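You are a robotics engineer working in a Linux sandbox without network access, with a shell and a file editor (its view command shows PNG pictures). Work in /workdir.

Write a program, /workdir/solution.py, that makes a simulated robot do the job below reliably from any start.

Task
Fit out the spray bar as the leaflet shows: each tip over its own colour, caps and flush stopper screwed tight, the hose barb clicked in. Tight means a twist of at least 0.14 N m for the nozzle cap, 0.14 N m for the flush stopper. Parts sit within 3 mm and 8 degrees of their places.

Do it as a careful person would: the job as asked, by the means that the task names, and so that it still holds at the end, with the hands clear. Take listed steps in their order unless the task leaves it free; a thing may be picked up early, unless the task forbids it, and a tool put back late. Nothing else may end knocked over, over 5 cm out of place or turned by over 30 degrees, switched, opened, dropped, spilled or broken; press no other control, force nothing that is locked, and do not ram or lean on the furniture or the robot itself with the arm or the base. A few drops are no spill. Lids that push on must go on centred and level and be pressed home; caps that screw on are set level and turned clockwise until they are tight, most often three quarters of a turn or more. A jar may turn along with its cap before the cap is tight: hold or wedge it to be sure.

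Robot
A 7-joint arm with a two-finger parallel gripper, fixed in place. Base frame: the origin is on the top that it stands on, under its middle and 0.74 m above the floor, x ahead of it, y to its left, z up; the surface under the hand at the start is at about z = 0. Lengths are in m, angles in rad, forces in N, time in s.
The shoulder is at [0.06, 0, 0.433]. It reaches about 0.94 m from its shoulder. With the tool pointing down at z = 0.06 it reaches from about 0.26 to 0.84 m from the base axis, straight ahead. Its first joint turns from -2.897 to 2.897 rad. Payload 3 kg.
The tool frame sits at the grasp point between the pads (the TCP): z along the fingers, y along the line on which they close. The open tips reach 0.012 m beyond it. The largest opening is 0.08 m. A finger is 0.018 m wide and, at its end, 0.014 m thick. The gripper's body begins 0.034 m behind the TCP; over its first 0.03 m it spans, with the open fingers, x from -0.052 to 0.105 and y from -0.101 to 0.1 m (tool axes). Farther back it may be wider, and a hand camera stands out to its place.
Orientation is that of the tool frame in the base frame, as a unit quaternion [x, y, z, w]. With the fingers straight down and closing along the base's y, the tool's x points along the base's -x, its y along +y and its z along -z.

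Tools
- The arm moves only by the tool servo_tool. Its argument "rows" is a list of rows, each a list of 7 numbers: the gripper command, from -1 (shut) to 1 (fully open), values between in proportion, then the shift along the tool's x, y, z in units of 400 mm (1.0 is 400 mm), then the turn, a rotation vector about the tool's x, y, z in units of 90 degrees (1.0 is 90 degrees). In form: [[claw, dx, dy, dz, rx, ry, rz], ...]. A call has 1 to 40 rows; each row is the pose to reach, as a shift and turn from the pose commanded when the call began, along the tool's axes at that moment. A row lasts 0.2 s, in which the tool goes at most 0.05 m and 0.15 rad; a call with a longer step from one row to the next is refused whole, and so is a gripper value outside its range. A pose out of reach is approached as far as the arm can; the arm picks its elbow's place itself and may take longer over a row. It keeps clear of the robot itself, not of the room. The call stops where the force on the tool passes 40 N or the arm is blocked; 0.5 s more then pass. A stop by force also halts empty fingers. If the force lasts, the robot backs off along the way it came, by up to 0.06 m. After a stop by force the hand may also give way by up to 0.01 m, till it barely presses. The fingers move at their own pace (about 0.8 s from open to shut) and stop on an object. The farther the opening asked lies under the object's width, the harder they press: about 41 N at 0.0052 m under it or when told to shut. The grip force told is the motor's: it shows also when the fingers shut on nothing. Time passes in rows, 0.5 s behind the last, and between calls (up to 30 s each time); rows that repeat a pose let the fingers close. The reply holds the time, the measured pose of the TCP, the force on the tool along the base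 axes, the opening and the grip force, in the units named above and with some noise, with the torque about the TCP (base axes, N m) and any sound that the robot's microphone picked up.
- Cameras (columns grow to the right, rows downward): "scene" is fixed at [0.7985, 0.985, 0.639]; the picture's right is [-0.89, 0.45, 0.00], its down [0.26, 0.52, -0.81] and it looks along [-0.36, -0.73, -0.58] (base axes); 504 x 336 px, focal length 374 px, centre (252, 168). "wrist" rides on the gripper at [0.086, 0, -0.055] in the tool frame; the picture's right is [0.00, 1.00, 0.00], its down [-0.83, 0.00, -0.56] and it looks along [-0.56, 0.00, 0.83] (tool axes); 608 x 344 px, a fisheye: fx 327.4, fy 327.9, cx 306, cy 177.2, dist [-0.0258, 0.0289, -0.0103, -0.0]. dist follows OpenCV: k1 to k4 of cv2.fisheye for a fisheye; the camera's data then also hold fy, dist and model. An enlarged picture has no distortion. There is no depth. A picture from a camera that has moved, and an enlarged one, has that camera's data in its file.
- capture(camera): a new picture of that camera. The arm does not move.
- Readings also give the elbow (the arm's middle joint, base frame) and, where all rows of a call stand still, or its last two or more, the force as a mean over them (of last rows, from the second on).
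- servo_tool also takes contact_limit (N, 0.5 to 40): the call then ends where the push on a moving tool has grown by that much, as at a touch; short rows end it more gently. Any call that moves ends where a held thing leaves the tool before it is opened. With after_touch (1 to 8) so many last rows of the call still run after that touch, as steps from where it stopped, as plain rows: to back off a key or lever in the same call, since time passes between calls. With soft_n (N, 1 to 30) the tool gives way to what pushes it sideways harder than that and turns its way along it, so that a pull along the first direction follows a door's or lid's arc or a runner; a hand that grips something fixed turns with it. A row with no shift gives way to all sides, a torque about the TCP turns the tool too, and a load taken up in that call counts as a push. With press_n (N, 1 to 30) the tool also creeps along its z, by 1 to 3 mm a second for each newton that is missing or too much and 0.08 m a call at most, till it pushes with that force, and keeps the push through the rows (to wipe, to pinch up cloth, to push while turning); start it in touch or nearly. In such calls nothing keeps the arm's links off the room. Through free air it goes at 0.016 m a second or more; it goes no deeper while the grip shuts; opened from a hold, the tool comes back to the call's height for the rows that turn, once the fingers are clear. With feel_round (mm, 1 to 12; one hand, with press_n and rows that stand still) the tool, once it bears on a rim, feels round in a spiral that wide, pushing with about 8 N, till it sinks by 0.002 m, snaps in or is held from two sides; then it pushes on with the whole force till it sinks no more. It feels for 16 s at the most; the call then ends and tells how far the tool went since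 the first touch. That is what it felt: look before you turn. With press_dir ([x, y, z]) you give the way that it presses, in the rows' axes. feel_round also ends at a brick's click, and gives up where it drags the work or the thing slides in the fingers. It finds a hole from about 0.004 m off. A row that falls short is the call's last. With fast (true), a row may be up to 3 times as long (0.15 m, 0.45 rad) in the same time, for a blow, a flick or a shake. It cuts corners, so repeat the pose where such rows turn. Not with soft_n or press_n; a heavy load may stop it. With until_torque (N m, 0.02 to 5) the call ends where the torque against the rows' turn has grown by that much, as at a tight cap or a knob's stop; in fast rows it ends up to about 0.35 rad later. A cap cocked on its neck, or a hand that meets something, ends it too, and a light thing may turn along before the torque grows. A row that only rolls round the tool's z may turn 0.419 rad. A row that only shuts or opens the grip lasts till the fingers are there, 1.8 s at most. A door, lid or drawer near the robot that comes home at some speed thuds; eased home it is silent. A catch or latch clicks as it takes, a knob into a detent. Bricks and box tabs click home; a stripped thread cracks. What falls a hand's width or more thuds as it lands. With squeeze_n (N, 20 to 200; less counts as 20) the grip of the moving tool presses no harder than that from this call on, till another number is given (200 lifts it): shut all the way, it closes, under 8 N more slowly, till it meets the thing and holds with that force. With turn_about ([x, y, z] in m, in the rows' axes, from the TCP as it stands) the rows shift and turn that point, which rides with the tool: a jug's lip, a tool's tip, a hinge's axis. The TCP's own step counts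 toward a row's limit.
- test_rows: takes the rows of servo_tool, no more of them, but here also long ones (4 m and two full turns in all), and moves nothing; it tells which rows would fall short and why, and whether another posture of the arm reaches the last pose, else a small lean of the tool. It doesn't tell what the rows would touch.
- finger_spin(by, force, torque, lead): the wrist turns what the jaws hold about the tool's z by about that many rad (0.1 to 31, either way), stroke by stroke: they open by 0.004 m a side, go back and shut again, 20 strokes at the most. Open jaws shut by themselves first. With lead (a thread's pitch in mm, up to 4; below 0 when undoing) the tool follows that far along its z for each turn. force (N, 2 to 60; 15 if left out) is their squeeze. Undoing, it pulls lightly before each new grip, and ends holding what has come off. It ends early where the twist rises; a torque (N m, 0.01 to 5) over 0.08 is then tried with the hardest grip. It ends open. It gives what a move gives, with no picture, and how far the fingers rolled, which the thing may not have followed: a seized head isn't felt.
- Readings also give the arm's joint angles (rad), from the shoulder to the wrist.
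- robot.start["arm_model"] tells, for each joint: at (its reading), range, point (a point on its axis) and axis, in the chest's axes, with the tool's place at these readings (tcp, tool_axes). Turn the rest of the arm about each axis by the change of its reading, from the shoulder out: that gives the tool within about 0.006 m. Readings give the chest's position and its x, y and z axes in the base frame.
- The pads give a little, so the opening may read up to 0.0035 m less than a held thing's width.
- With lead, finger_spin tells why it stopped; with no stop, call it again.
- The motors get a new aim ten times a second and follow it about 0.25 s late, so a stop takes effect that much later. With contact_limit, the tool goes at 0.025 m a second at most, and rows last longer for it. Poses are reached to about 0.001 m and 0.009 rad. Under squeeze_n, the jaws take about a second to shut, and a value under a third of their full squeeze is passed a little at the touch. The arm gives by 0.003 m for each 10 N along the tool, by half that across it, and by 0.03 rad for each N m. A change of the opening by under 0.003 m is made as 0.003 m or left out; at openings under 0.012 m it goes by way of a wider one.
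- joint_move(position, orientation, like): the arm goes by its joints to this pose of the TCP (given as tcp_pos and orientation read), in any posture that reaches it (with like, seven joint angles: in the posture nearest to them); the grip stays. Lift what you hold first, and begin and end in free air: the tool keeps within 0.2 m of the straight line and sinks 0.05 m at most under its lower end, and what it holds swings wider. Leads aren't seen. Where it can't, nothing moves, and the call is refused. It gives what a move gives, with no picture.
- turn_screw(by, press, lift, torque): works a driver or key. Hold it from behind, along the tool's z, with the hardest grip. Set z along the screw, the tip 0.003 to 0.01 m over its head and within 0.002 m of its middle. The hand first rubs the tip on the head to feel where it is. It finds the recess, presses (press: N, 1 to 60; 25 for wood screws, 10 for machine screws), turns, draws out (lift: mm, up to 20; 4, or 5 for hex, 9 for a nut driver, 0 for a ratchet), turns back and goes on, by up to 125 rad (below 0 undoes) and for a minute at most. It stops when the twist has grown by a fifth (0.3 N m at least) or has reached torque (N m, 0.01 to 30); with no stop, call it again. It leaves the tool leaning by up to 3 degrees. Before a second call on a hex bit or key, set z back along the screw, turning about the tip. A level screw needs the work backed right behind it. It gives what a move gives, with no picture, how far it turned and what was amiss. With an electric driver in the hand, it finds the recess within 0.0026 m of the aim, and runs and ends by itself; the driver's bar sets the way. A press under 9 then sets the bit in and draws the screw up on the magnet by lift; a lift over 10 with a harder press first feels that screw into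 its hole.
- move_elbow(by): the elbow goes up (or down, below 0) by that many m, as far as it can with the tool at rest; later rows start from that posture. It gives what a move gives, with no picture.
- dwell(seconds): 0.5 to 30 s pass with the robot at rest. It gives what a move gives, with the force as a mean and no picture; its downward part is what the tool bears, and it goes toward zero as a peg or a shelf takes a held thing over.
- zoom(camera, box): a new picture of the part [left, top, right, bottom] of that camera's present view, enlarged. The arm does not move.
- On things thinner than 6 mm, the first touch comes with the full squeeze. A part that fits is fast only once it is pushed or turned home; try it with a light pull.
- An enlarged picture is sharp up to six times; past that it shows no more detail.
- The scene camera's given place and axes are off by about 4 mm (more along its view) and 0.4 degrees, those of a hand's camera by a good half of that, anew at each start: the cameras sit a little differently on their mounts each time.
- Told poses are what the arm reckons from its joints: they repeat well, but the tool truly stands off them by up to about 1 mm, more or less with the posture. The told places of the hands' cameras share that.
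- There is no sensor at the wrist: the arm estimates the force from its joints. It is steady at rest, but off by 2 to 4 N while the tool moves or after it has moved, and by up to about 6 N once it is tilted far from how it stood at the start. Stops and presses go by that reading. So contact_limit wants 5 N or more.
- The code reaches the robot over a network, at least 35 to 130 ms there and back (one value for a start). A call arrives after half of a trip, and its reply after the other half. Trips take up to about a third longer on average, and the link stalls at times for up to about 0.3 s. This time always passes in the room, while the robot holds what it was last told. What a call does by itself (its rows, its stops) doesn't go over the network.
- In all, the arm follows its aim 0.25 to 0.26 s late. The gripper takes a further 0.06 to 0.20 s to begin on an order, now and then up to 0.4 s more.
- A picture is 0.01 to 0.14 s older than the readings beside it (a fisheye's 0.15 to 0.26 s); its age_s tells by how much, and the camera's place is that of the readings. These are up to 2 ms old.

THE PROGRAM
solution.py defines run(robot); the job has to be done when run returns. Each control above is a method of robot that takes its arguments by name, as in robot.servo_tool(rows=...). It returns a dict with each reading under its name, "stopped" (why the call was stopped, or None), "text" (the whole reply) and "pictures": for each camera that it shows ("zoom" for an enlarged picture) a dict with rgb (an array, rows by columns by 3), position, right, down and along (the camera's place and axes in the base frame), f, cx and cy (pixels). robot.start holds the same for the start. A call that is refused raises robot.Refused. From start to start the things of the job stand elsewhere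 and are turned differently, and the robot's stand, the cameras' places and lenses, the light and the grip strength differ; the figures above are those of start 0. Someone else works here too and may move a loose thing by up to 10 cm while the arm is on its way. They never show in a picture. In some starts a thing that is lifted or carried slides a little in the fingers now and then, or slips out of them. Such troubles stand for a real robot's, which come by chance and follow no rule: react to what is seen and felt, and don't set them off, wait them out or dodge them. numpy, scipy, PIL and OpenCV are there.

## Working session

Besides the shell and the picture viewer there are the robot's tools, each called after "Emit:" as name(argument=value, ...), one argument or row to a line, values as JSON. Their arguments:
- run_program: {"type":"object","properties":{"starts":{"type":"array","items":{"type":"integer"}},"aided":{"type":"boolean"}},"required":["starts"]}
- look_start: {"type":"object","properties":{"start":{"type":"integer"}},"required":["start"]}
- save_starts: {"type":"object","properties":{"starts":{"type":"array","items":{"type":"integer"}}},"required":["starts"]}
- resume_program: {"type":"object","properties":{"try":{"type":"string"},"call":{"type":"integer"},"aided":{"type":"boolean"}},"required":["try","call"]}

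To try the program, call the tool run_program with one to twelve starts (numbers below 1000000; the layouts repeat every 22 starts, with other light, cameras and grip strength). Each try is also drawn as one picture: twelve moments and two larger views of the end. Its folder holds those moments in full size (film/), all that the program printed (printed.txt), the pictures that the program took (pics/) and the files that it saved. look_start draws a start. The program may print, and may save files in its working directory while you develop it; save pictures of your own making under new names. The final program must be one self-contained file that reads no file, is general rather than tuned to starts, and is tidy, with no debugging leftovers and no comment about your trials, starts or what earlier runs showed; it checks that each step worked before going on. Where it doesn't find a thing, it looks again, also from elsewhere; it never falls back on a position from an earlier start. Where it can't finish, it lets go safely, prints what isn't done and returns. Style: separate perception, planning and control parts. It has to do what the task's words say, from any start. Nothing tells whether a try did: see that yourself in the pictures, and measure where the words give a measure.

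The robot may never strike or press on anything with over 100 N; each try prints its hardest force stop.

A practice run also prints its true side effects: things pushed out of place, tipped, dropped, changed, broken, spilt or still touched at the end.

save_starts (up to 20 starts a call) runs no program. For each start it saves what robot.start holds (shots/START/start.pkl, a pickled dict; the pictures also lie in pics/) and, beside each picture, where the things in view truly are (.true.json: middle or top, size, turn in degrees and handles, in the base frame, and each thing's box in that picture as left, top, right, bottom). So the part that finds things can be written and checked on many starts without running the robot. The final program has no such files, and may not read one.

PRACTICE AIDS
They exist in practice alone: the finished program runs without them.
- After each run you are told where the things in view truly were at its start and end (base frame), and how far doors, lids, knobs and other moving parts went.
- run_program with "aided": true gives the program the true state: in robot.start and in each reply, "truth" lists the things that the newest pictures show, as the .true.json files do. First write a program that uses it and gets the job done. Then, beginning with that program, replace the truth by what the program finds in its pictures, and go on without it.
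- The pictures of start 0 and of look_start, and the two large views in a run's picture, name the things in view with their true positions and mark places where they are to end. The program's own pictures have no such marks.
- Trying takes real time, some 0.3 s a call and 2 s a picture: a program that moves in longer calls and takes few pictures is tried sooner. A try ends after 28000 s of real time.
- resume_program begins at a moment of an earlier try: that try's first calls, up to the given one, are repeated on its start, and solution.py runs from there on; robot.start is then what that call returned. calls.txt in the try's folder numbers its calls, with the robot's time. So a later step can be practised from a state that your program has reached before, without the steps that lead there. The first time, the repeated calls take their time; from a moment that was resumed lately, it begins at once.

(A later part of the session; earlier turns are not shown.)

```bash
cd /workdir && wc -l src/*.py && ls runs | tail -15 && cat tools/build.sh && cat src/d_find.py
```

```text
   107 src/a_head.py
   246 src/b_shapes.py
   269 src/c_see.py
   390 src/d_find.py
   105 src/e_kin.py
   452 src/f_plan.py
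   284 src/g_arm.py
   318 src/h_job.py
    65 src/kin.py
  2236 total
036_start151
037_start151
038_start151
039_start132
039_start133
039_start134
039_start135
039_start136
039_start137
039_start138
039_start140
039_start141
039_start142
039_start173
040_start136
#!/bin/sh
# build.sh [dev [extra.py]] : writes solution.py
cd /workdir
if [ "$1" = dev ]; then cat src/[a-z]_*.py tools/wrap.py $2 > solution.py; else cat src/[a-z]_*.py > solution.py; fi
python3 -c "exec(compile(open('solution.py').read().replace(\"open('trace.txt','w')\",'None'),'solution.py','exec'))"


@dataclass(eq=False)
class Bar:
    pose: Pose
    paints: dict             # each nozzle's knob colour

    def mouth(self, port, depth=0.0):
        """The point on a port's axis, so many mm under its rim."""
        return self.pose.apply(np.array([port.along, 0, port.top - depth]) * MM)

    @property
    def solids(self):
        return [(piece, self.pose) for piece in BAR]

    @property
    def level(self):
        return self.pose.p[2]


def from_above(views, points, image_of, hiding=()):
    """The mean of what the views show at the points, and whether any of them shows it."""
    total, count = 0.0, 0.0
    for view in views:
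        seen = (~view.cover(view.fingers + list(hiding), 3)).astype(np.float32)
        pixels = view.project(points)
        total, count = total + sample(image_of(view) * seen, pixels), count + sample(seen, pixels)
    return (total / np.maximum(count, 0.5)).astype(np.float32), count > 0.5


def level_grid(middle, half, cell):
    ticks = np.arange(-round(half / cell), round(half / cell) + 1) * cell
    return middle + np.stack([*np.meshgrid(ticks, ticks), np.zeros((len(ticks),) * 2)], -1)


def find_bar(views):
    """Finds the long dark body with three coloured knobs on one side, to about a centimetre."""
    cell, paints = 4 * MM, [paint for paint in HUES if paint in TIPS]
    grid, local = level_grid(np.array([0, 0, 0.04]), 1.1, cell), level_grid(np.zeros(3), 0.24, cell)
    dark, _ = from_above(views, grid, lambda v: v.evidence("dark"))
    colour, _ = from_above(views, grid, lambda v: np.max([v.evidence(paint) for paint in paints], axis=0))
    best = (0.0, None)
    for angle in np.radians(np.arange(0, 360, 2)):
        x, y, _ = np.moveaxis(local @ turn(angle * UP), -1, 0)
        body = (np.abs(x) < 0.2) & (np.abs(y) < 0.012)
        beside = (np.abs(x) < 0.235) & (np.abs(np.abs(y) - 0.03) < 0.01) | (np.abs(np.abs(x) - 0.225) < 0.012) & (np.abs(y) < 0.02)
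        knobs = np.any([np.hypot(x - p.along * MM, y - KNOB[1]) < 0.007 for p in NOZZLES], axis=0)
        score = (cv2.filter2D(dark, -1, body / body.sum() - beside / beside.sum())
                 + cv2.filter2D(colour, -1, 0.5 * knobs / knobs.sum()))
        _, top, _, (u, v) = cv2.minMaxLoc(score)
        if top > best[0]:
            best = (top, Pose(grid[v, u] * [1, 1, 0], turn(angle * UP)))
    return Bar(best[1], {}) if best[0] > 0.75 else None


def read_knob(views, bar, port):
    patch = level_grid(bar.pose.apply(KNOB + [port.along * MM, 0, 0.008]), 0.008, MM)
    shares = {paint: from_above(views, patch, lambda v: v.evidence(paint))[0].mean() for paint in TIPS}
    paint = max(shares, key=shares.get)
    return paint if shares[paint] > 0.25 else None


@dataclass(eq=False)
class Sighting:
    """A port's bore as seen from one posture of the arm: its middle in the camera's axes."""
    port: Port
    view: View
    posture: np.ndarray
    place: np.ndarray


def find_bore(view, bar, port, reach):
    """The middle of an empty port's black disc (camera's axes), if that shows within reach of where it should be."""
    middle, circle = bar.mouth(port, CHAMFER), ring(port.bore * MM, 0, 72)
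    grid = level_grid(middle, reach + 10 * MM, 0.25 * MM)
    radius = np.linalg.norm(level_grid(np.zeros(3), 9 * MM, 0.25 * MM), axis=-1) / MM - port.bore
    disc, rim = radius < 0, (radius > 0.3) & (radius < 2.5)
    light = np.minimum(sample(view.tone[..., 2], view.project(grid)), -0.9)
    _, contrast, _, (u, v) = cv2.minMaxLoc(cv2.filter2D(light, -1, rim / rim.sum() - disc / disc.sum()))
    middle, scale = grid[v, u], view.scale(middle)
    for span in (1.2 * MM, 0.6 * MM, 0.4 * MM):
        pixels = view.project(middle + circle)
        along = unit(np.roll(pixels, -1, 0) - np.roll(pixels, 1, 0))
        normals = along[:, ::-1] * [1, -1]
        normals *= np.sign(np.sum(normals * (pixels - pixels.mean(0))))
        offsets, clear = find_edges(view, "bore", pixels, normals, span * scale)
        J = np.column_stack([normals, np.sum(normals * (pixels - pixels.mean(0)), axis=1)]) * clear[:, None]
        move = least_squares(lambda m: J @ m - offsets * clear, np.zeros(3), loss="cauchy", f_scale=0.1 * MM * scale).x
        distance = np.linalg.norm(middle - view.camera.p) / (1 + move[2])
        middle = view.camera.p + distance * view.rays(view.project(middle) + move[:2])
    agreed = np.mean((clear > 0.5) & (np.abs(J @ move - offsets * clear) < 0.25 * MM * scale))
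    return view.camera.local(middle) if contrast > 0.2 and agreed > 0.5 else None


def find_pads(view):
    """The pads' edges that a view shows clearly: a point on each (tool's frame), and the plane through it and the camera (its axes)."""
    marks = []
    for side, edge in itertools.product((1, -1), PAD_EDGES):
        points = (np.linspace(*edge, 12) + [0, view.gap / 2, 0]) * [1, side, 1]
        pixels = view.project(view.tool.apply(points))
        normal = side * unit(pixels[-1] - pixels[0])[::-1] * [1, -1]
        scale = view.scale(view.tool.apply(points[5]))
        offsets, clear = find_edges(view, "black", pixels, np.tile(normal, (12, 1)), 1.5 * MM * scale)
        if view.holds(pixels, 12).all() and clear.mean() > 0.9 and offsets.std() < 0.15 * MM * scale:
            rays = view.rays(pixels[[0, -1]] + np.median(offsets) * normal) @ view.camera.R
            marks.append((points.mean(0), unit(np.cross(*rays))))
    return marks


def calibrate(eye, kinematics, bar, sightings, marks):
    """Finds the camera's true seat on the hand, the errors of the joints' readings and the bar's place, all together.

    Returns these, and how far each sighting disagrees with them.
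    """
    def unpack(x):
        return eye.told @ Pose(x[:3], turn(x[3:6])), x[6:13], Bar(Pose(bar.pose.p * [1, 1, 0] + x[13:16], turn(x[16] * UP) @ bar.pose.R), bar.paints)

    def misfit(x):
        mount, offsets, trial = unpack(x)
        errors = [x / spread, [mount.local(point) @ plane / (0.1 * MM) for point, plane in marks]]
        for s, error in zip(sightings, kinematics.errors([s.posture for s in sightings], offsets)):
            place = (error @ s.view.tool @ mount).local(trial.mouth(s.port, CHAMFER))
            errors.append((place[:2] / place[2] - s.place[:2] / s.place[2]) * place[2] / (0.15 * MM))
        return np.concatenate(errors)

    spread = np.concatenate([[2.5 * MM, 2.5 * MM, 4 * MM], [0.004] * 3, [0.001] * 4, [0.002] * 3, [0.05, 0.05, 0.3 * MM, 0.2]])
    solution = least_squares(misfit, np.zeros(len(spread)), x_scale=spread, loss="soft_l1", f_scale=2.5)
    return *unpack(solution.x), np.linalg.norm(solution.fun[len(spread) + len(marks):].reshape(-1, 2), axis=1) * 0.15 * MM


def find_leaflet(views, bar):
    """The leaflet stands on the table and faces the bar. Finds the pose that covers its paper best."""
    def probes(border):
        across, up = np.meshgrid(np.linspace(-1, 1, 9), np.linspace(0, 1, 5))
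        half, side = LEAFLET_WIDTH / 2, np.array([1.0, 0, 0])
        lower = np.linspace(-half + border, half - border, 16)[:, None] * side
        flank = np.linspace(0.1, 0.9, 8)[:, None] * LEAFLET_SLOPE
        inner = [lower + border * unit(LEAFLET_SLOPE)] + [flank + s * (half - border) * side for s in (-1, 1)]
        outer = [lower + [0, border, 0]] + [flank + s * (half + border) * side for s in (-1, 1)]
        return np.vstack(inner + outer), np.repeat([1.0, -1.0], 32)

    def best_of(places, angles, border):
        points, signs = probes(border)
        scores = np.zeros((len(angles), len(places)))
        for view in views:
            vote = (view.evidence("paper") - view.evidence("table")) * ~view.cover(view.fingers)
            vote = cv2.GaussianBlur(vote, (0, 0), 0.3 * border * view.scale(bar.pose.p))
            for score, angle in zip(scores, angles):
                score += sample(vote, view.project(places[:, None] + points @ turn(angle * UP).T)) @ signs
        a, p = np.unravel_index(np.argmax(scores), scores.shape)
        return scores[a, p], places[p], angles[a]

    places = level_grid(bar.pose.p, 0.45, 0.02).reshape(-1, 3)
    facing = [(places[(bar.pose.p - places) @ flat(angle + np.pi / 2) > 0.05], [angle]) for angle in np.radians(np.arange(0, 360, 8))]
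    score, place, angle = max((best_of(*choice, 0.025) for choice in facing), key=lambda found: found[0])
    for step in (6 * MM, 2 * MM):
        score, place, angle = best_of(level_grid(place, 4 * step, step).reshape(-1, 3), angle + 3 * step * np.arange(-4, 5), 3 * MM + step)
    return Pose(place, turn(angle * UP)) if score > 20 else None


def find_rack(views, bar, rack):
    """The pose in which the rack's plate covers a grey patch on the table best, or None.

    If the pictures bear out its drawn place beside the bar, that is the more exact.
    """
    size, pose = np.array(rack.size) * MM / 2, Pose(bar.pose.p + PLATE * UP, bar.pose.R)
    for reach, cell, border in ((0.5, 3 * MM, 9 * MM), (0.11, 0.5 * MM, 2 * MM)):
        grid = pose.apply(level_grid(np.zeros(3), reach, cell))
        vote, _ = from_above(views, grid, lambda view: 1 - 2 * soft((view.tone[..., 1] + 0.13) / 0.13), STAND + bar.solids)
        beyond = (np.abs(level_grid(np.zeros(3), size.max() + border, cell)[..., :2]) - size).max(-1)
        weights = np.where(np.abs(beyond) < border, -np.clip(2 * beyond / cell, -1, 1), 0)
        _, score, _, (u, v) = cv2.minMaxLoc(cv2.filter2D(vote, -1, weights / np.abs(weights).sum(), borderType=cv2.BORDER_CONSTANT))
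        if score < 0.2:
            return None
        pose = Pose(grid[v, u], pose.R)
    seen, drawn = pose.shifted(-PLATE * UP), Pose(bar.pose.apply(np.append(rack.place, 0) * MM), pose.R)
    return drawn if seen.gap_to(drawn)[0] < 4 * MM else seen


def fit_firmly(views, thing, firm, loose, **options):
    """Fits with the firm spread, unless the loose one explains the pictures clearly better."""
    first = fit(views, thing, firm, **options)
    second = fit(views, thing, loose, **options) if first.match < 0.9 else first
    return second if second.match > first.match + 0.08 else first


def crossing(views, points):
    """Where the views' lines of sight through the points meet, and by how much they miss each other."""
    origins = np.array([view.camera.p for view in views])
    across = np.array([np.eye(3) - np.outer(ray, ray) for ray in unit(np.array(points) - origins)])
    point = np.linalg.solve(across.sum(0) + 1e-3 * np.eye(3), np.einsum("nij,nj->i", across, origins) + 1e-3 * points[0])
    return point, np.linalg.norm(np.einsum("nij,nj->ni", across, point - origins), axis=1).max()


def looming(solids, level):
    """Those of the solids that may hide a part which rests at that level. It shows in front of lower ones, and of the racks."""
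    return [(piece, pose) for piece, pose in solids
            if pose.apply(piece.points)[:, 2].max() > level + 2 * MM and not any(piece in rack.pieces for rack in RACKS)]


def identify(views, kind, place, others, reach):
    """The likeliest way in which a part of the kind lies within reach of the place."""
    hidden = [view.cover(looming(others, place[2]), 0.8 * MM * view.scale(place)) for view in views]
    found = []
    for rest in kind.rests:
        guesses = [search(view, kind, resting_poses(kind, rest, place), reach, mask) for view, mask in zip(views, hidden)]
        guess = max(guesses, key=lambda thing: thing.match)
        if guess.match > 0.3:
            middle, miss = crossing(views, [thing.middle for thing in guesses])
            if miss < 2.5 * MM and min(thing.match for thing in guesses) > 0.3:
                guess = Thing(kind, guess.pose.shifted(middle - guess.middle), guess.match)
            thing = fit_firmly(views, guess, (4 * MM, 4 * MM, 4 * MM, 0.005, 0.005, 0.2), (4 * MM, 4 * MM, 4 * MM, 0.08, 0.08, 0.2), others=others)
            usual = 1.0 if rest == kind.rests[0] else 0.92
            found.append(Thing(kind, thing.pose, np.sqrt(thing.match * guess.match) * usual * marks_agree(views, thing)))
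    return max(found, key=lambda thing: thing.match, default=None)


def marks_agree(views, thing):
    """A cap's outline is the same either way up; its closed end shows a small dark hole in a plain face."""
    if thing.kind is not CAP or abs(thing.pose.axis[2]) < 0.8:
        return 1.0
    height = 20 * MM if thing.pose.axis[2] > 0 else 0
    hole, face, rim = (np.mean([np.median(sample(view.tone[..., 2], view.project(thing.pose.apply(ring(radius * MM, height)))))
                                for view in views]) for radius in (5, 9.5, 13.4))
    closed = face - hole > 0.15 and abs(face - rim) < 0.15
    return 1.0 if closed == (height > 0) else 0.7


def spot(view, kind, level, others):
    """All parts of the kind that a view shows clear of the known solids."""
    hidden = view.cover(looming(others, level) + view.fingers, 1.5 * MM * view.scale(view.on_level(view.frame / 2, level)) + 1)
    mask = (view.evidence(kind.paint) > 0.5) & ~hidden
    count, labels, stats, middles = cv2.connectedComponentsWithStats(mask.astype(np.uint8))
    things = []
    for label in sorted(range(1, count), key=lambda label: -stats[label, cv2.CC_STAT_AREA]):
        place = view.on_level(middles[label], level + min(kind.centre[2], 0.01)) * [1, 1, 0] + level * UP
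        share = stats[label, cv2.CC_STAT_AREA] / (kind.size * view.scale(place)) ** 2
        red, yellow, _ = np.median(view.tone[labels == label], axis=0) if 0.25 < share < 6 else (np.nan,) * 3
        if not 0.25 < share < 6 or (kind.paint in ("brass", "yellow") and (red - 0.1 * yellow > 0.07) != (kind.paint == "brass")):
            continue
        thing = identify([view], kind, place, others, 0.8 * kind.size + 6 * MM)
        if thing and thing.match > 0.4 and all(np.linalg.norm(thing.middle - t.middle) > kind.size for t in things):
            things.append(thing)
    return things


def visible_share(view, thing, others):
    """How much of a thing's outline the view can show."""
    return len(outline(view, thing, others)[0]) * 0.7 * MM / (4.5 * thing.kind.size)


def is_gone(view, thing, others):
    """Whether the view has a clear sight of a thing's place, and shows none of its paint there."""
    if view.camera.local(thing.middle)[2] < 0.05 or not view.holds(view.project(thing.pose.apply(thing.kind.points))).all():
        return False
    painted = view.cover([(piece, pose) for piece, pose in thing.solids if piece.paint])
    shown = painted & ~view.cover(looming(others, thing.floor) + view.fingers, 2)
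    return shown.sum() > 0.5 * painted.sum() and view.evidence(thing.kind.paint)[shown].mean() < 0.1


def paint_agrees(view, thing, others):
    """How well the pixels in a thing's paint agree with those where it should show among the others, within 2 mm."""
    cell = 0.3 * MM * view.scale(thing.middle)
    pixels = view.project(thing.middle) + cell * np.stack(np.meshgrid(*[np.arange(-80, 81)] * 2), -1)
    rays, solids = view.rays(pixels[7:-7, 7:-7]).reshape(-1, 3), thing.solids + list(others) + view.fingers
    entries = np.array([piece.entry(pose.local(view.camera.p), rays @ pose.R) for piece, pose in solids])
    painted = np.array([piece.paint == thing.kind.paint for piece, _ in solids])
    expected = (painted[entries.argmin(0)] & np.isfinite(entries.min(0))).reshape(147, 147).astype(np.float32)
    seen = (sample(view.evidence(thing.kind.paint), pixels) > 0.5).astype(np.float32)
    both = cv2.matchTemplate(seen, expected, cv2.TM_CCORR).max()
    return both / max(expected.sum() + seen.sum() - both, 1)


def fit_in_hand(view, load):
    """Where a held part truly sits in the fingers, given where it was thought to; it may have slid or swung."""
    axes, thing = view.tool.R, Thing(load.kind, view.tool @ load.pose)
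    if load.kind is SEAL:
        tight, loose = (0.15 * MM, 0.3 * MM, 1.5 * MM, 0.04, 0.008, 0.03), (0.3 * MM, 0.4 * MM, 2.5 * MM, 0.25, 0.1, 0.05)
    else:
        tight, loose = (0.4 * MM, 0.3 * MM, 0.3 * MM, 0.02, 0.008, 0.03), (1.5 * MM, 0.4 * MM, 1.5 * MM, 0.03, 0.1, 0.05)
    best = firm = fit([view], thing, tight, axes, reach=2.5 * MM)
    for tries, (swing, x, z) in enumerate(itertools.product((0, -0.2, 0.2, -0.45, 0.45), (0, -4 * MM, 4 * MM), (0, -4 * MM, 4 * MM))):
        if best.match > (0.72 if tries else 0.9):
            break
        start = thing.pose.turned(swing * axes[:, 1], view.tool.apply([0, 0, 0.006])).shifted(axes @ [x, 0, z])
        other = fit([view], Thing(load.kind, start), loose, axes, reach=2.5 * MM)
        if other.match > max(best.match + 0.08, min(0.75, firm.match + 0.25)) and other.match * len(outline(view, other, ())[0]) > 22:
            best = other
    return in_hand(best, view.tool) if best.match > 0.5 else load


def in_hand(thing, tool):
    return Thing(thing.kind, tool.inverse() @ thing.pose, thing.match)


def squared(load):
    """A part that lies nearly square to the pads is set quite square by them."""
    axis = load.pose.axis
    if abs(axis[1]) > 0.15:
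        return load
    return Thing(load.kind, load.pose.turned(np.cross(axis, unit(axis * [1, 0, 1])), np.array([0, 0, 0.006])))


def seal_state(view, seal, site, port):
    """Whether the blue of the strainer shows the seal "flat" or "askew" on it, or "missing"; None if it is unclear."""
    strainer, = site.on(port)
    body = [(piece, pose) for piece, pose in site.bar.solids if np.linalg.norm(pose.apply(piece.points.mean(0)) - seal.middle) < 0.06]
    hanging = [seal.pose.turned(0.5 * flat(angle), seal.middle).shifted(3.9 * MM * UP) for angle in np.radians(np.arange(0, 360, 45))]
    scores = {"flat": paint_agrees(view, strainer, body + seal.solids),
              "askew": max(paint_agrees(view, strainer, body + Thing(SEAL, pose).solids) for pose in hanging) - 0.05,
              "missing": paint_agrees(view, strainer, body) + 0.03}
    state = max(scores, key=scores.get)
    return state if scores[state] > 0.4 else None


def sits_right(view, thing, site):
    """The part as the view shows it, if it sits level where it should; else None."""
    spread, seen = (0.4 * MM, 0.4 * MM, 2 * MM, 0.03, 0.03, 0.15), Thing(thing.kind, thing.pose, 0.0)
    for spin in np.radians((0, 20, -20, 40, -40, 60, -60, 80, -80) if thing.kind.winged else (0,)):
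        if seen.match < 0.8:
            other = fit([view], Thing(thing.kind, thing.pose.turned(spin * UP)), spread, others=site.fixtures, reach=2.5 * MM)
            seen = max(seen, other, key=lambda found: found.match)
    off = seen.pose.p - thing.pose.p
    if seen.match > 0.55 and np.hypot(*off[:2]) < 2 * MM and abs(off[2]) < 2 * MM and angle_between(seen.pose.axis, UP) < 0.1:
        return Thing(thing.kind, Pose(thing.pose.p, turn(heading(seen.pose.R[:, 0]) * UP)), seen.match)
    return None


REACH = 1.02


class Site:
    """What is known of the workplace so far."""

    def __init__(self):
        self.bar, self.leaflet, self.racks = None, None, {}
        self.loose, self.fitted = [], []
        self.unchecked = {}      # for a port, the part on top of it that isn't yet known to be home
        self.misses = []         # the tool's poses in grasps that failed

    @property
    def furniture(self):
        return STAND + self.bar.solids + [(piece, pose) for rack, pose in self.racks.items() for piece in rack.pieces]

    @property
    def fixtures(self):
        """The solids that stay where they are, and may hide a loose part."""
        leaflet = [(LEAFLET, self.leaflet)] if self.leaflet else []
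        return self.furniture + leaflet + [solid for thing in self.fitted for solid in thing.solids]

    def on(self, port):
        """The parts that are fitted on a port."""
        return [thing for thing in self.fitted if np.linalg.norm((thing.middle - self.bar.mouth(port))[:2]) < 0.01]

    def floors(self, thing):
        """The heights at which a part may rest where it is: the table's, and a rack's within its reach."""
        near = any(np.all(np.abs(pose.local(thing.middle)[:2]) < np.array(rack.size) * MM / 2 + thing.kind.size) for rack, pose in self.racks.items())
        return self.bar.level + np.array([0] + [PLATE] * near + [SHOULDER] * (near and thing.kind is SEAL))

    def around(self, thing):
        """The solids near a thing, without its own."""
        near = [other for other in self.loose if other is not thing and np.linalg.norm(other.middle - thing.middle) < 0.1]
        return self.fixtures + [solid for other in near for solid in other.solids]

    def distrust(self):
        """Counts the parts that lie loosely on top of the nozzles as unchecked again."""
        for port in NOZZLES:
            parts = self.on(port)
            if parts and parts[-1].kind is not CAP and port not in self.unchecked:
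                self.fitted.remove(self.unchecked.setdefault(port, parts[-1]))

    def seat(self, kind, port, home=False):
        return Pose(self.bar.mouth(port, port.top - kind.heights[1 + home]), np.eye(3))

    def note(self, thing):
        """Adds a part, in place of those that were seen there before."""
        same = [other for other in self.loose if np.linalg.norm((other.middle - thing.middle)[:2]) < max(other.kind.size, thing.kind.size)]
        if all(other.kind is thing.kind or other.match < thing.match for other in same):
            self.loose = [other for other in self.loose if other not in same] + [thing]

    def take_in(self, view):
        """Notes the parts that a view shows, and forgets those that it shows to be gone."""
        self.loose = [thing for thing in self.loose if not is_gone(view, thing, self.around(thing))]
        for kind in KINDS:
            for thing in spot(view, kind, self.bar.level + (0.01 if kind is SEAL else 0.002), self.fixtures):
                if thing.match > (0.7 if kind is SEAL else 0.55) and np.hypot(*thing.middle[:2]) < REACH:
                    self.note(thing)

    def forget(self, thing):
        self.loose = [other for other in self.loose if other is not thing]
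```

```bash
cd /workdir && cat src/a_head.py src/b_shapes.py
```

```text
"""Fit out the spray bar: strainers, seals, tips, caps, hose barb, flush stopper.

The file has four parts: shapes (what the parts and the hand look like), perception
(finding things in pictures), planning (postures, grasps and free paths) and control
(moving the arm and doing the steps of the leaflet).
"""
import collections
import contextlib
import itertools
import time
from dataclasses import dataclass
from functools import cached_property

import cv2
import numpy as np
from scipy import ndimage
from scipy.optimize import least_squares
from scipy.sparse.csgraph import dijkstra
from scipy.spatial import ConvexHull, cKDTree
from scipy.spatial.transform import Rotation

MM = 0.001
UP = np.array([0.0, 0.0, 1.0])


def unit(v):
    v = np.asarray(v, float)
    return v / np.maximum(np.linalg.norm(v, axis=-1, keepdims=True), 1e-12)


def turn(rotvec):
    return Rotation.from_rotvec(rotvec).as_matrix()


def rotvec_of(matrix):
    return Rotation.from_matrix(matrix).as_rotvec()


def wrap(angle):
    return (angle + np.pi) % (2 * np.pi) - np.pi


def heading(v):
    return float(np.arctan2(v[1], v[0]))


def flat(angle):
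    return np.array([np.cos(angle), np.sin(angle), 0.0])


def angle_between(a, b):
    return float(np.arccos(np.clip(unit(a) @ unit(b), -1, 1)))


@dataclass(frozen=True, eq=False)
class Pose:
    """A rigid frame: place p and axes R (as columns)."""
    p: np.ndarray
    R: np.ndarray

    def __matmul__(self, other):
        return Pose(self.p + self.R @ other.p, self.R @ other.R)

    def inverse(self):
        return Pose(-self.R.T @ self.p, self.R.T)

    def apply(self, points):
        return np.asarray(points, float) @ self.R.T + self.p

    def local(self, points):
        return (np.asarray(points, float) - self.p) @ self.R

    def shifted(self, shift):
        return Pose(self.p + np.asarray(shift, float), self.R)

    def turned(self, rotvec, about=None):
        about = self.p if about is None else about
        spin = turn(rotvec)
        return Pose(about + spin @ (self.p - about), spin @ self.R)

    def towards(self, other, share):
        spin = turn(share * rotvec_of(other.R @ self.R.T))
        return Pose(self.p + share * (other.p - self.p), spin @ self.R)

    def gap_to(self, other):
        return (float(np.linalg.norm(other.p - self.p)),
                float(np.linalg.norm(rotvec_of(other.R @ self.R.T))))

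    @property
    def axis(self):
        return self.R[:, 2]


def line(start, goal, pace):
    """Poses that lead straight to the goal in steps of at most pace."""
    distance, angle = start.gap_to(goal)
    count = int(max(distance / pace, angle / 0.12)) + 1
    return [start.towards(goal, k / count) for k in range(1, count + 1)]


def tool_axes(yaw, pitch=0.0):
    """Fingers down. yaw leads from the camera to the fingers; pitch > 0 lowers the camera."""
    return turn(yaw * UP) @ turn([0.0, -pitch, 0.0]) @ np.diag([-1.0, 1.0, -1.0])


def tool_pose(reading):
    return Pose(np.array(reading["tcp_pos"]), Rotation.from_quat(reading["orientation"]).as_matrix())


# ---------------------------------------------------------------------------- shapes

class Piece:
    """A convex lump of one colour; corners are given in mm."""

    def __init__(self, corners, paint):
        hull = ConvexHull(np.asarray(corners, float) * MM)
        self.points = hull.points[hull.vertices]
        self.planes = np.unique(np.round(hull.equations, 6), axis=0)
        self.paint = paint

    def entry(self, origin, rays):
        """How far along each ray the piece begins; infinite where the ray misses it."""
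        slope = rays @ self.planes[:, :3].T
        far = -(self.planes[:, :3] @ origin + self.planes[:, 3]) / np.where(slope == 0, 1e-12, slope)
        enter = np.where(slope < 0, far, 0).max(1)
        leave = np.where(slope >= 0, far, np.inf).min(1)
        return np.where(enter < leave, enter, np.inf)


def skin(piece, step):
    """Points all over a piece's surface, about a step apart."""
    dots = [piece.points]
    for triangle in piece.points[ConvexHull(piece.points).simplices]:
        n = int(np.ceil(2 * np.linalg.norm(triangle - np.roll(triangle, 1, 0), axis=1).max() / step))
        dots.append(np.array([(i, j, n - i - j) for i in range(n + 1) for j in range(n + 1 - i)]) @ triangle / n)
    dots = np.vstack(dots)
    tree, wanted = cKDTree(dots), np.ones(len(dots), bool)
    for k, dot in enumerate(dots):
        if wanted[k]:
            wanted[[near for near in tree.query_ball_point(dot, 0.8 * step) if near > k and near >= len(piece.points)]] = False
    return dots[wanted]


def ring(radius, height, count=40):
    angle = np.arange(count) * 2 * np.pi / count
    return np.stack([radius * np.cos(angle), radius * np.sin(angle), np.full(count, height)], 1)


def lathe(paint, *profile):
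    return Piece(np.vstack([ring(radius, height) for radius, height in profile]), paint)


def corners(x, y, z):
    return np.array([[a, b, c] for a in x for b in y for c in z], float)


def slab(paint, x, y, z, rounding):
    inner = corners(*[(low + rounding, high - rounding) for low, high in (x, y, z)])
    ball = rounding * unit([p for p in corners(*[(-1, 0, 1)] * 3) if p.any()])
    return Piece((inner[:, None] + ball).reshape(-1, 3), paint)


@dataclass(frozen=True)
class Hold:
    """Where the pads may take a part to fit it (mm, along its axis from its lower end)."""
    span: tuple              # the stretch that the pads touch
    width: float
    lowest: float            # the fingers stay above this place
    across: tuple = None     # the line on which the pads close and its leeway (degrees); None: any


@dataclass(frozen=True, eq=False)
class Kind:
    """A sort of part. Its frame lies in its lower end, with z along its axis."""
    name: str
    paint: str
    pieces: tuple
    rests: tuple             # tilt and spin (degrees) in which it lies still
    holds: tuple
    heights: tuple           # of its lower end over the table (mm): where the port begins to guide it, set on, home
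    winged: bool = False

    @cached_property
    def points(self):
        return np.vstack([piece.points for piece in self.pieces])

    @cached_property
    def skin(self):
        return np.vstack([skin(piece, 1.5 * MM) for piece in self.pieces])

    @cached_property
    def centre(self):
        return UP * self.points[:, 2].max() / 2

    @cached_property
    def size(self):
        return float(np.linalg.norm(self.points - self.centre, axis=1).max())

    def rest_axes(self, rest):
        tilt, spin = np.radians(rest)
        return turn([tilt, 0, 0]) @ turn(spin * UP)

    def resting(self, place, R):
        """The pose with these axes whose middle is over the place and whose lowest point is level with it."""
        middle = R @ self.centre
        return Pose(np.asarray(place) - [middle[0], middle[1], (self.points @ R[2]).min()], R)


def tip_kind(paint):
    return Kind(f"{paint} tip", paint,
                (lathe(paint, (8.5, 0), (8.5, 2.2)), lathe(paint, (6.2, 2.2), (6.2, 13.8), (5.1, 15)),
                 lathe(None, (3.2, 14.9), (3.2, 15.1))),
                ((0, 0), (101, 0), (180, 0)), (Hold((7, 13.8), 12.4, lowest=5.5),), (85, 82, 82))


STRAINER = Kind("strainer", "blue",
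                (lathe("blue", (3.9, 0), (5.6, 1.7), (5.6, 3.2)), lathe(None, (5.75, 3.2), (5.75, 22.2)),
                 lathe("blue", (8.45, 22.2), (8.45, 25.1)), lathe("blue", (4, 25.1), (4, 32), (3.2, 33)),
                 lathe(None, (2.8, 32.9), (2.8, 33.1))),
                ((0, 0), (82, 0)), (Hold((26, 32), 8, lowest=26.4), Hold((22.2, 25.1), 17, lowest=20)), (70, 54, 54))
SEAL = Kind("seal", "black", (lathe("black", (8.5, 0), (8.5, 2.9)),), ((0, 0), (90, 0)), (Hold((0, 2.9), 17, lowest=-1.9),), (85.8, 79, 79))
TIPS = {paint: tip_kind(paint) for paint in ("yellow", "purple", "green", "orange")}
CAP = Kind("cap", "red",
           (lathe("red", (14.9, 0), (14.9, 19.2), (14.1, 20)), slab("red", (-21.8, 21.8), (-2.5, 2.5), (3, 19), 1.2)),
           ((0, 0), (180, 0), (90, 37), (90, 0), (90, -37)),
           (Hold((7, 19), 30, lowest=6, across=(90, 40)), Hold((7, 18), 43.6, lowest=6, across=(0, 16))), (74.5, 72, 68), winged=True)
BARB = Kind("hose barb", "white",
            (lathe("white", (4, 0), (5, 1), (5, 14)), lathe("white", (8.5, 13.8), (9, 14.3), (9, 23.2), (8.1, 24)),
             lathe("white", (4.3, 24), (4.3, 29)),
             *(lathe("white", (5.4, z), (4.25, z + 17 / 3)) for z in 29 + 17 / 3 * np.arange(3))),
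            ((90, 0), (0, 0)), (Hold((14.5, 23), 18, lowest=9), Hold((29, 41), 10.5, lowest=25)), (58.5, 49, 48))
STOPPER = Kind("flush stopper", "brass",
               (lathe("brass", (5, 0), (5.85, 0.9), (5.85, 9)), lathe("brass", (10, 9), (10, 13)),
                slab("brass", (-15, 15), (-3, 3), (13, 28), 2)),
               ((114, 0), (0, 0)), (Hold((15, 26), 30, lowest=8, across=(0, 0)),), (61, 59, 53), winged=True)
KINDS = (STRAINER, SEAL, *TIPS.values(), CAP, BARB, STOPPER)

# How the upright hand takes a part to drive it home (mm): the TCP's height over its lower end, and the opening.
UPRIGHT_HOLDS = {CAP: (18, 56), STOPPER: (27, 44), BARB: (38, 26)}
PITCH = 2 * MM


@dataclass(eq=False)
class Thing:
    kind: Kind
    pose: Pose
    match: float = 1.0       # how well the pictures bore it out, from 0 to 1

    @property
    def middle(self):
        return self.pose.apply(self.kind.centre)

    @property
    def floor(self):
        return float(self.pose.apply(self.kind.points)[:, 2].min())

    @property
    def standing(self):
        return self.pose.axis[2] > 0.9

    @property
    def perched(self):
        """Whether it sits on a peg or a port, with free air round its lower end."""
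        return self.floor > 0.009

    @property
    def solids(self):
        return [(piece, self.pose) for piece in self.kind.pieces]


@dataclass(frozen=True)
class Port:
    """An opening on top of the bar (mm): its place along the bar, its rim's height, its bore."""
    name: str
    along: float
    top: float
    bore: float


NOZZLES = (Port("first nozzle", -90, 76, 6), Port("middle nozzle", 0, 76, 6), Port("third nozzle", 90, 76, 6))
FLUSH, INLET = Port("FLUSH", -168, 62, 6.1), Port("IN", 168, 62, 5)
PORTS = (FLUSH, *NOZZLES, INLET)
CHAMFER = 0.6
KNOB = np.array([0, 31.5, 32.5]) * MM


def rod(axis, middle, radius, ends):
    """A round lump that lies along one of the frame's axes."""
    points = np.vstack([ring(radius * 1.02, end, 12) @ turn(np.pi / 12 * UP) for end in ends])
    return Piece(np.roll(points, axis + 1, axis=1) + middle, None)


def block(x, y, z):
    return Piece(corners(x, y, z), None)


# The bar's frame lies on the table under the middle nozzle, x towards IN, y towards the knobs.
BAR = ([rod(0, (0, 0, 32.5), 11, (-195, 195))]
       + [rod(0, (0, 0, 32.5), 12.5, ends) for ends in ((-203, -190), (190, 203))]
       + [block((p.along - 14, p.along + 14), (-16, 16), (16.5, 52)) for p in NOZZLES]
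       + [block((p.along - 13, p.along + 13), (-15.5, 15.5), (17.5, 49)) for p in (FLUSH, INLET)]
       + [rod(2, (p.along, 0, 0), 11.5, (48, p.top)) for p in PORTS]
       + [rod(1, (p.along, 0, 32.5), radius, ends) for p in NOZZLES for radius, ends in ((7.5, (15, 26)), (12.5, (25, 38)))]
       + [block((x - 9, x + 9), (-17.5, 17.5), (0, 49)) for x in (-130, 130)]
       + [block((x - 9, x + 9), (-36, 36), (0, 6)) for x in (-130, 130)])

PLATE = 5 * MM
SHOULDER = 15.2 * MM         # of the pegs that the seals lie on


@dataclass(frozen=True)
class Rack:
    """A plate with pegs and sockets, screwed to the table square to the bar (mm, in the bar's axes)."""
    place: tuple
    size: tuple
    studs: tuple             # x, y, radius and height of each, from the plate's middle

    @cached_property
    def pieces(self):
        """The plate is drawn a little low, since the fingers may go right down to it."""
        return (block(*((-side / 2, side / 2) for side in self.size), (0, PLATE / MM - 1.3)),
                *(rod(2, (x, y, 0), radius, (PLATE / MM, top)) for x, y, radius, top in self.studs))


RACKS = (Rack((320, -10), (140, 110), tuple((x, *stud) for x in (-50, 0, 50) for stud in ((31, 5.5, 15), (31, 3.6, 20), (-30, 9.1, 16)))),
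         Rack((-334.5, -49.5), (175, 49), tuple((x, 0, *stud) for x in (-67.5, -22.5, 22.5, 67.5) for stud in ((5.8, 11), (3.6, 16)))),
         Rack((0, -115), (102, 46), ((-26, 0, 9.2, 13), (26, 0, 8.4, 19))))

# The leaflet's frame lies under the middle of its lower edge, y towards the reader.
LEAFLET_WIDTH, LEAFLET_SLOPE = 0.42, np.array([0, -0.187, 0.265])
LEAFLET = Piece(np.vstack([corners((-212, 212), (2, -195), (0,)), corners((-212, 212), (-185, -195), (267,))]), None)

# What stands behind the leaflet is not looked at, so the arm stays out of there. In the bar's frame.
BEYOND = (block((-900, 900), (-900, -360), (0, 200)), block((-900, 900), (-900, -560), (0, 1200)))

# One finger in the tool's axes, from its pad's face outwards.
FINGER = Piece(np.vstack([corners((-9.2, 9.2), (0, 14), (12.5, -5)), corners((-10.5, 10.5), (3, 26.5), (-24, -40))]), None)
# Three straight edges of a finger's dark pad, by their ends: at the tip, on the outside and at the rear.
PAD_EDGES = np.array([[(7.08, 2.5, 11.11), (7.08, 7, 11.11)], [(8.75, 9.45, 6), (8.75, 9.45, -3.5)], [(-8.92, 6, -5.22), (-8.92, 1.5, -5.22)]]) * MM
HAND = (block((-20, 20), (-102, 101), (-60, -34)), block((-31, 31), (-102, 101), (-108, -60)),
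        block((-52, -29), (-17, 17), (-81, -45)),
        Piece([(x, y, z) for x, z in ((96, -47), (109, -67), (72, -63), (85, -83), (30, -86), (30, -98)) for y in (-13, 13)], None))


def fingers(tool, gap):
    return [(FINGER, tool @ Pose(R @ [0, gap / 2, 0], R)) for R in (np.eye(3), np.diag([-1.0, -1.0, 1.0]))]


# The robot's stand in the base frame, and the berth that the hand has to give its body.
STAND = [(piece, Pose(np.zeros(3), np.eye(3))) for piece in (
    block((-200, 157), (-137, 227), (64, 107)), rod(2, (0, 0, 0), 125, (0, 240)),
    rod(2, (60, 0, 0), 70, (240, 500)), rod(2, (-150, 170, 0), 40, (100, 1200)))]
BERTH = (rod(2, (60, 0, 0), 98, (100, 500)), Pose(np.zeros(3), np.eye(3)))
```

```bash
cd /workdir && cat src/g_arm.py
```

```text
# ---------------------------------------------------------------------------- control

class Setback(Exception):
    """A step went wrong, but another look and another try may mend it."""


class DeadEnd(Exception):
    """The job can't go on."""


class Arm:
    """Moves the arm and the fingers, and keeps the newest reading."""

    SHORT = "the arm fell short"

    def __init__(self, robot):
        self.robot, self.reading = robot, robot.start
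        self.kinematics = Kinematics(robot.start)
        self.claw = 1.0
        self.load = None                         # the part that was taken, in the tool's frame
        self.lost = False                        # whether it is known to have fallen out
        self.offsets = np.zeros(7)               # how far the joints truly stand off their readings
        self._aim = tool_pose(robot.start)

    @property
    def error(self):
        return self.kinematics.errors([self.posture], self.offsets)[0]

    @property
    def pose(self):
        return self.error @ tool_pose(self.reading)

    @property
    def aim(self):
        """The pose last commanded, from which rows are reckoned."""
        return self.error @ self._aim

    @property
    def posture(self):
        return np.array(self.reading["joint angles"])

    @property
    def gap(self):
        return self.reading["finger_gap"]

    @property
    def holding(self):
        return self.load is not None and self.gap > MM and not self.lost

    @property
    def heard(self):
        return "heard:" in self.reading["text"]

    def _take(self, reading, aim):
        self.reading = reading
        self.lost |= self.load is not None and "left the tool" in reading["text"]
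        distance, angle = aim.gap_to(tool_pose(reading))
        self._aim = aim if distance < 1.4 * MM and angle < 0.016 and not reading["stopped"] else tool_pose(reading)
        return reading["stopped"] or (self.SHORT if distance > 8 * MM or angle > 0.06 else None)

    def _rows(self, steps):
        return [[self.claw, *row] for row in (np.asarray(steps, float) / np.repeat([0.4, np.pi / 2], 3)).tolist()]

    def _steps(self, poses):
        back = self.aim.inverse()
        return [[*step.p, *rotvec_of(step.R)] for step in (back @ pose for pose in poses)]

    def servo(self, steps, **options):
        """Runs rows of a shift (m) and a turn (rad) in the tool's axes; tells why they stopped short, if they did."""
        aim = self._aim @ Pose(np.array(steps[-1][:3], float), turn(steps[-1][3:]))
        return self._take(self.robot.servo_tool(rows=self._rows(steps), **options), aim)

    def follow(self, poses, **options):
        for first in range(0, len(poses), 40):
            if stopped := self.servo(self._steps(poses[first:first + 40]), **options):
                return stopped
        return None

    def can_follow(self, poses):
        return not poses or "fall short" not in self.robot.test_rows(rows=self._rows(self._steps(poses)))["text"]

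    def move(self, goal, pace=0.012, **options):
        """Goes straight to the pose, by pace metres in a row."""
        return self.follow(line(self.aim, goal, pace), **options)

    def feel_along(self, poses, slow=0.008, force=7):
        """Goes through the poses, the last slow metres creeping, and stops at a touch. Tells how far short it stayed."""
        goal, way = poses[-1], poses[-1].p - poses[-2].p
        near = goal.shifted(-min(slow, np.linalg.norm(way)) * unit(way))
        stops = [self.aim, *poses[:-1], near]
        path = [pose for a, b in zip(stops, stops[1:]) for pose in line(a, b, 5 * MM) + [b]]
        stopped = self.follow(path + [near, *line(near, goal, 1.5 * MM)], contact_limit=force)
        return goal.gap_to(self.pose)[0] if stopped else 0.0

    def open(self, gap):
        claw, self.load, self.lost = float(np.clip(gap / 0.04 - 1, -0.99, 1)), None, False
        if abs(claw - self.claw) > 0.03 or self.claw == -1:
            self.claw = claw
            self.servo([np.zeros(6)])

    def grip(self, squeeze=200):
        self.claw = -1.0
        self.servo([np.zeros(6)], squeeze_n=squeeze)

    def pinch(self, gap):
        """Closes on a soft part no further than to this opening."""
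        for _ in range(3):
            self.open(gap)
            self.servo([np.zeros(6)] * 2)
            if abs(self.gap - gap) < 0.9 * MM:
                break
            self.open(gap + 8 * MM)

    def swing(self, posture):
        """Goes to the posture by a joint move."""
        p, R = (x[0] for x in self.kinematics.forward(posture)[:2])
        try:
            return self._take(self.robot.joint_move(position=p.tolist(), orientation=Rotation.from_matrix(R).as_quat().tolist(),
                                                    like=posture.tolist()), Pose(p, R))
        except self.robot.Refused:
            return self.steer(posture)

    def steer(self, posture):
        """Takes the tool along the path that it has on the straight line of the joints to the posture."""
        p, R = self.kinematics.forward(np.linspace(self.posture, posture, 31))[:2]
        strides = max(np.linalg.norm(np.diff(p, axis=0), axis=1).max() / 0.025, np.linalg.norm(rotvec_of(R[1:] @ R[:-1].transpose(0, 2, 1)), axis=1).max() / 0.11)
        poses = list(map(Pose, *self.kinematics.forward(np.linspace(self.posture, posture, int(30 * strides) + 2)[1:])[:2]))
        return next(filter(None, (self.follow(poses[k:k + 25]) for k in range(0, len(poses), 25))), None)

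    def travel(self, legs):
        """Goes a route's legs; tells why it stopped short, if it did."""
        return next(filter(None, (self.steer(posture) if steered else self.swing(posture) for posture, steered in legs)), None)


class Scout:
    """Takes the hand about the room, takes pictures, and keeps the site up to date."""

    def __init__(self, robot):
        self.robot, self.arm, self.eye, self.site = robot, Arm(robot), Eye(robot.start), Site()
        self.surveys = []

    def planner(self, without=None):
        return Planner(self.arm.kinematics, room_of(self.site, without), self.arm.posture, self.site.misses)

    def go(self, ways):
        """Takes the hand to the beginning of the first of the ways that it can get to, and returns that way."""
        load = self.arm.load
        for way in itertools.islice(ways, 6):
            route = self.planner().route(way.posture, self.arm.gap if load else way.gap, load)
            if route is None:
                continue
            if not load:
                self.arm.open(way.gap)
            stopped = self.arm.travel(route)
            if not stopped and self.arm.can_follow(way.poses[1:]):
                return way
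            if stopped not in (None, Arm.SHORT):
                raise Setback(f"stopped on the way: {stopped}")
        raise Setback("no free way leads there")

    def picture(self, box):
        time.sleep(0.3)
        return View(self.robot.zoom(camera="wrist", box=box)["pictures"]["zoom"], self.arm.pose, self.arm.gap, self.eye)

    def snap(self, target, half):
        return self.picture(self.eye.box(self.arm.pose, target, half))

    def look_at(self, target, distance, tilt, half, unlike=(), **options):
        """A view of what lies within half of the target, from another side than the views in unlike."""
        rays = [target - view.camera.p for view in unlike]
        gap = 0.08 if half > 0.1 or options.get("aside") else self.arm.gap
        self.go(self.planner().viewpoints(self.eye, target, distance, tilt, gap, rays, **options))
        return self.snap(target, half)

    def explore(self):
        """Finds the bar, the leaflet and the parts, and learns where the camera truly sits."""
        self.arm.move(self.arm.pose.shifted(max(0.42 - self.arm.pose.p[2], 0) * UP), 0.03)
        overviews = self.find_bar()
        self.surveys = [self.survey(along, -0.02, 0.46) for along in (0, 0.28, -0.26)]
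        self.site.leaflet = find_leaflet(overviews + self.surveys, self.site.bar) or self.site.leaflet
        self.gauge_ports(overviews + self.surveys)
        self.read_knobs()
        self.site.racks = {rack: pose for rack in RACKS if (pose := find_rack(self.surveys, self.site.bar, rack))}
        for view in self.surveys:
            self.site.take_in(view)

    def find_bar(self):
        views, (width, height) = [], self.eye.frame.tolist()
        for azimuth in np.radians((0, 50, -50, 100, -100)):
            R = tool_axes(azimuth + np.pi, -angle_between(self.eye.told.axis, UP))
            self.go(self.planner().sift([Way([Pose(0.45 * flat(azimuth) + 0.62 * UP - R @ self.eye.told.p, R)], 0.01, 0)]))
            views += [self.picture([left, 0, left + height, height]) for left in (0, width - height)]
            self.eye.learn_table(views)
            bar = find_bar(views)
            leaflet = bar and find_leaflet(views, bar)
            if leaflet:
                break
        if bar is None:
            raise DeadEnd("the spray bar can't be found")
        self.site.bar, self.site.leaflet = bar, leaflet
        return views

    def survey(self, along, across, distance, unlike=()):
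        """A wide view from above of a place in the bar's frame."""
        return self.look_at(self.site.bar.pose.apply([along, across, 0]), distance, 15 * bool(unlike), distance, unlike, leeway=15)

    def gauge_ports(self, wide_views):
        """Calibrates on the pads, and on the empty bores seen from all sides, at several distances and all over the picture."""
        site, views, sightings = self.site, [], []
        plan = zip(itertools.cycle((NOZZLES[1], NOZZLES[0], FLUSH, NOZZLES[1], NOZZLES[2], INLET)), itertools.cycle((0.22, 0.17, 0.15, 0.15, 0.24)),
                   itertools.cycle(((0, (0,)), (20, (0,)), (-20, (0,)), (15, (90, -90)))))
        for port, distance, (aside, rolls) in itertools.islice(plan, 24):
            earlier = views[-2:] + [s.view for s in sightings if s.port is port]
            try:
                views.append(self.look_at(site.bar.mouth(port), distance, 30, 0.03, earlier, aside=aside, rolls=rolls, leeway=10))
            except Setback:
                continue
            place = find_bore(views[-1], site.bar, port, 15 * MM if len(sightings) < 3 else 5 * MM)
            if place is None:
                continue
            sightings.append(Sighting(port, views[-1], self.arm.posture, place))
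            marks = [mark for view in wide_views for mark in find_pads(view)] if len(sightings) > 6 else []
            self.eye.mount, offsets, site.bar, misfit = calibrate(self.eye, self.arm.kinematics, site.bar, sightings, marks)
            if len(sightings) > 5 and misfit.max() > MM:
                del sightings[misfit.argmax()]
            elif len(sightings) >= 16:
                break
        if len(sightings) < 7:
            raise DeadEnd("the bar's ports can't be made out")
        self.eye.mount, self.arm.offsets, site.bar, _ = calibrate(self.eye, self.arm.kinematics, site.bar, sightings, marks)

    def read_knobs(self):
        bar = self.site.bar
        for port in NOZZLES:
            knob = bar.pose.apply(KNOB + [port.along * MM, 0, 0])
            bar.paints[port] = read_knob(self.surveys, bar, port) or read_knob([self.look_at(knob, 0.2, 10, 0.04)], bar, port)
            if bar.paints[port] is None:
                raise DeadEnd(f"the colour of the {port.name} can't be told")

    def scan(self, place):
        self.site.take_in(self.look_at(place * [1, 1, 0], 0.36, 0, 0.36, leeway=15))

    def find(self, kind):
        """A loose part of the kind, seen closely from two sides. Looks further and further afield for it."""
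        refuted = []
        stations = ((along, across) for across in (0.14, -0.13, 0.01, 0.3) for along in (0, 0.22, -0.22, 0.44, -0.44))
        for _ in range(40):
            guesses = [thing for thing in self.site.loose
                       if thing.kind is kind and sum(np.linalg.norm(thing.middle - place) < 0.012 for place in refuted) < 2]
            if guesses:
                guess = max(guesses, key=lambda thing: thing.match)
                if thing := self.examine(guess):
                    return thing
                refuted.append(guess.middle)
                self.scan(guess.middle)
            elif station := next(stations, None):
                with contextlib.suppress(Setback):
                    self.site.take_in(self.survey(*station, 0.34))
            else:
                break
        raise DeadEnd(f"no {kind.name} can be found")

    def examine(self, guess):
        """The part that lies about where the guess does, or None."""
        site, kind, views, thing = self.site, guess.kind, [], guess
        site.forget(guess)
        while len(views) < 2 or (len(views) < 3 and thing.match < 0.7):
            views.append(self.look_at(thing.middle, 0.17, 25, 0.06, views))
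            place = thing.middle * [1, 1, 0] + np.clip(thing.floor, site.bar.level, None) * UP
            thing = identify(views, kind, place, site.fixtures, 0.02 if len(views) == 1 else 0.012)
            if thing is None or thing.match < 0.4:
                return None
        for view in views:
            site.take_in(view)
        if thing.match < 0.58:
            return None
        drop = min(thing.floor - site.floors(thing), key=abs)
        if abs(drop) < 2.4 * MM:
            settled = Thing(kind, thing.pose.shifted(-drop * UP))
            thing = Thing(kind, fit(views, settled, (MM, MM, 0.03 * MM, 0.003, 0.003, 0.05), others=site.fixtures, reach=1.5 * MM).pose, thing.match)
        site.loose = [other for other in site.loose if np.linalg.norm(other.middle - thing.middle) > kind.size] + [thing]
        return thing
```

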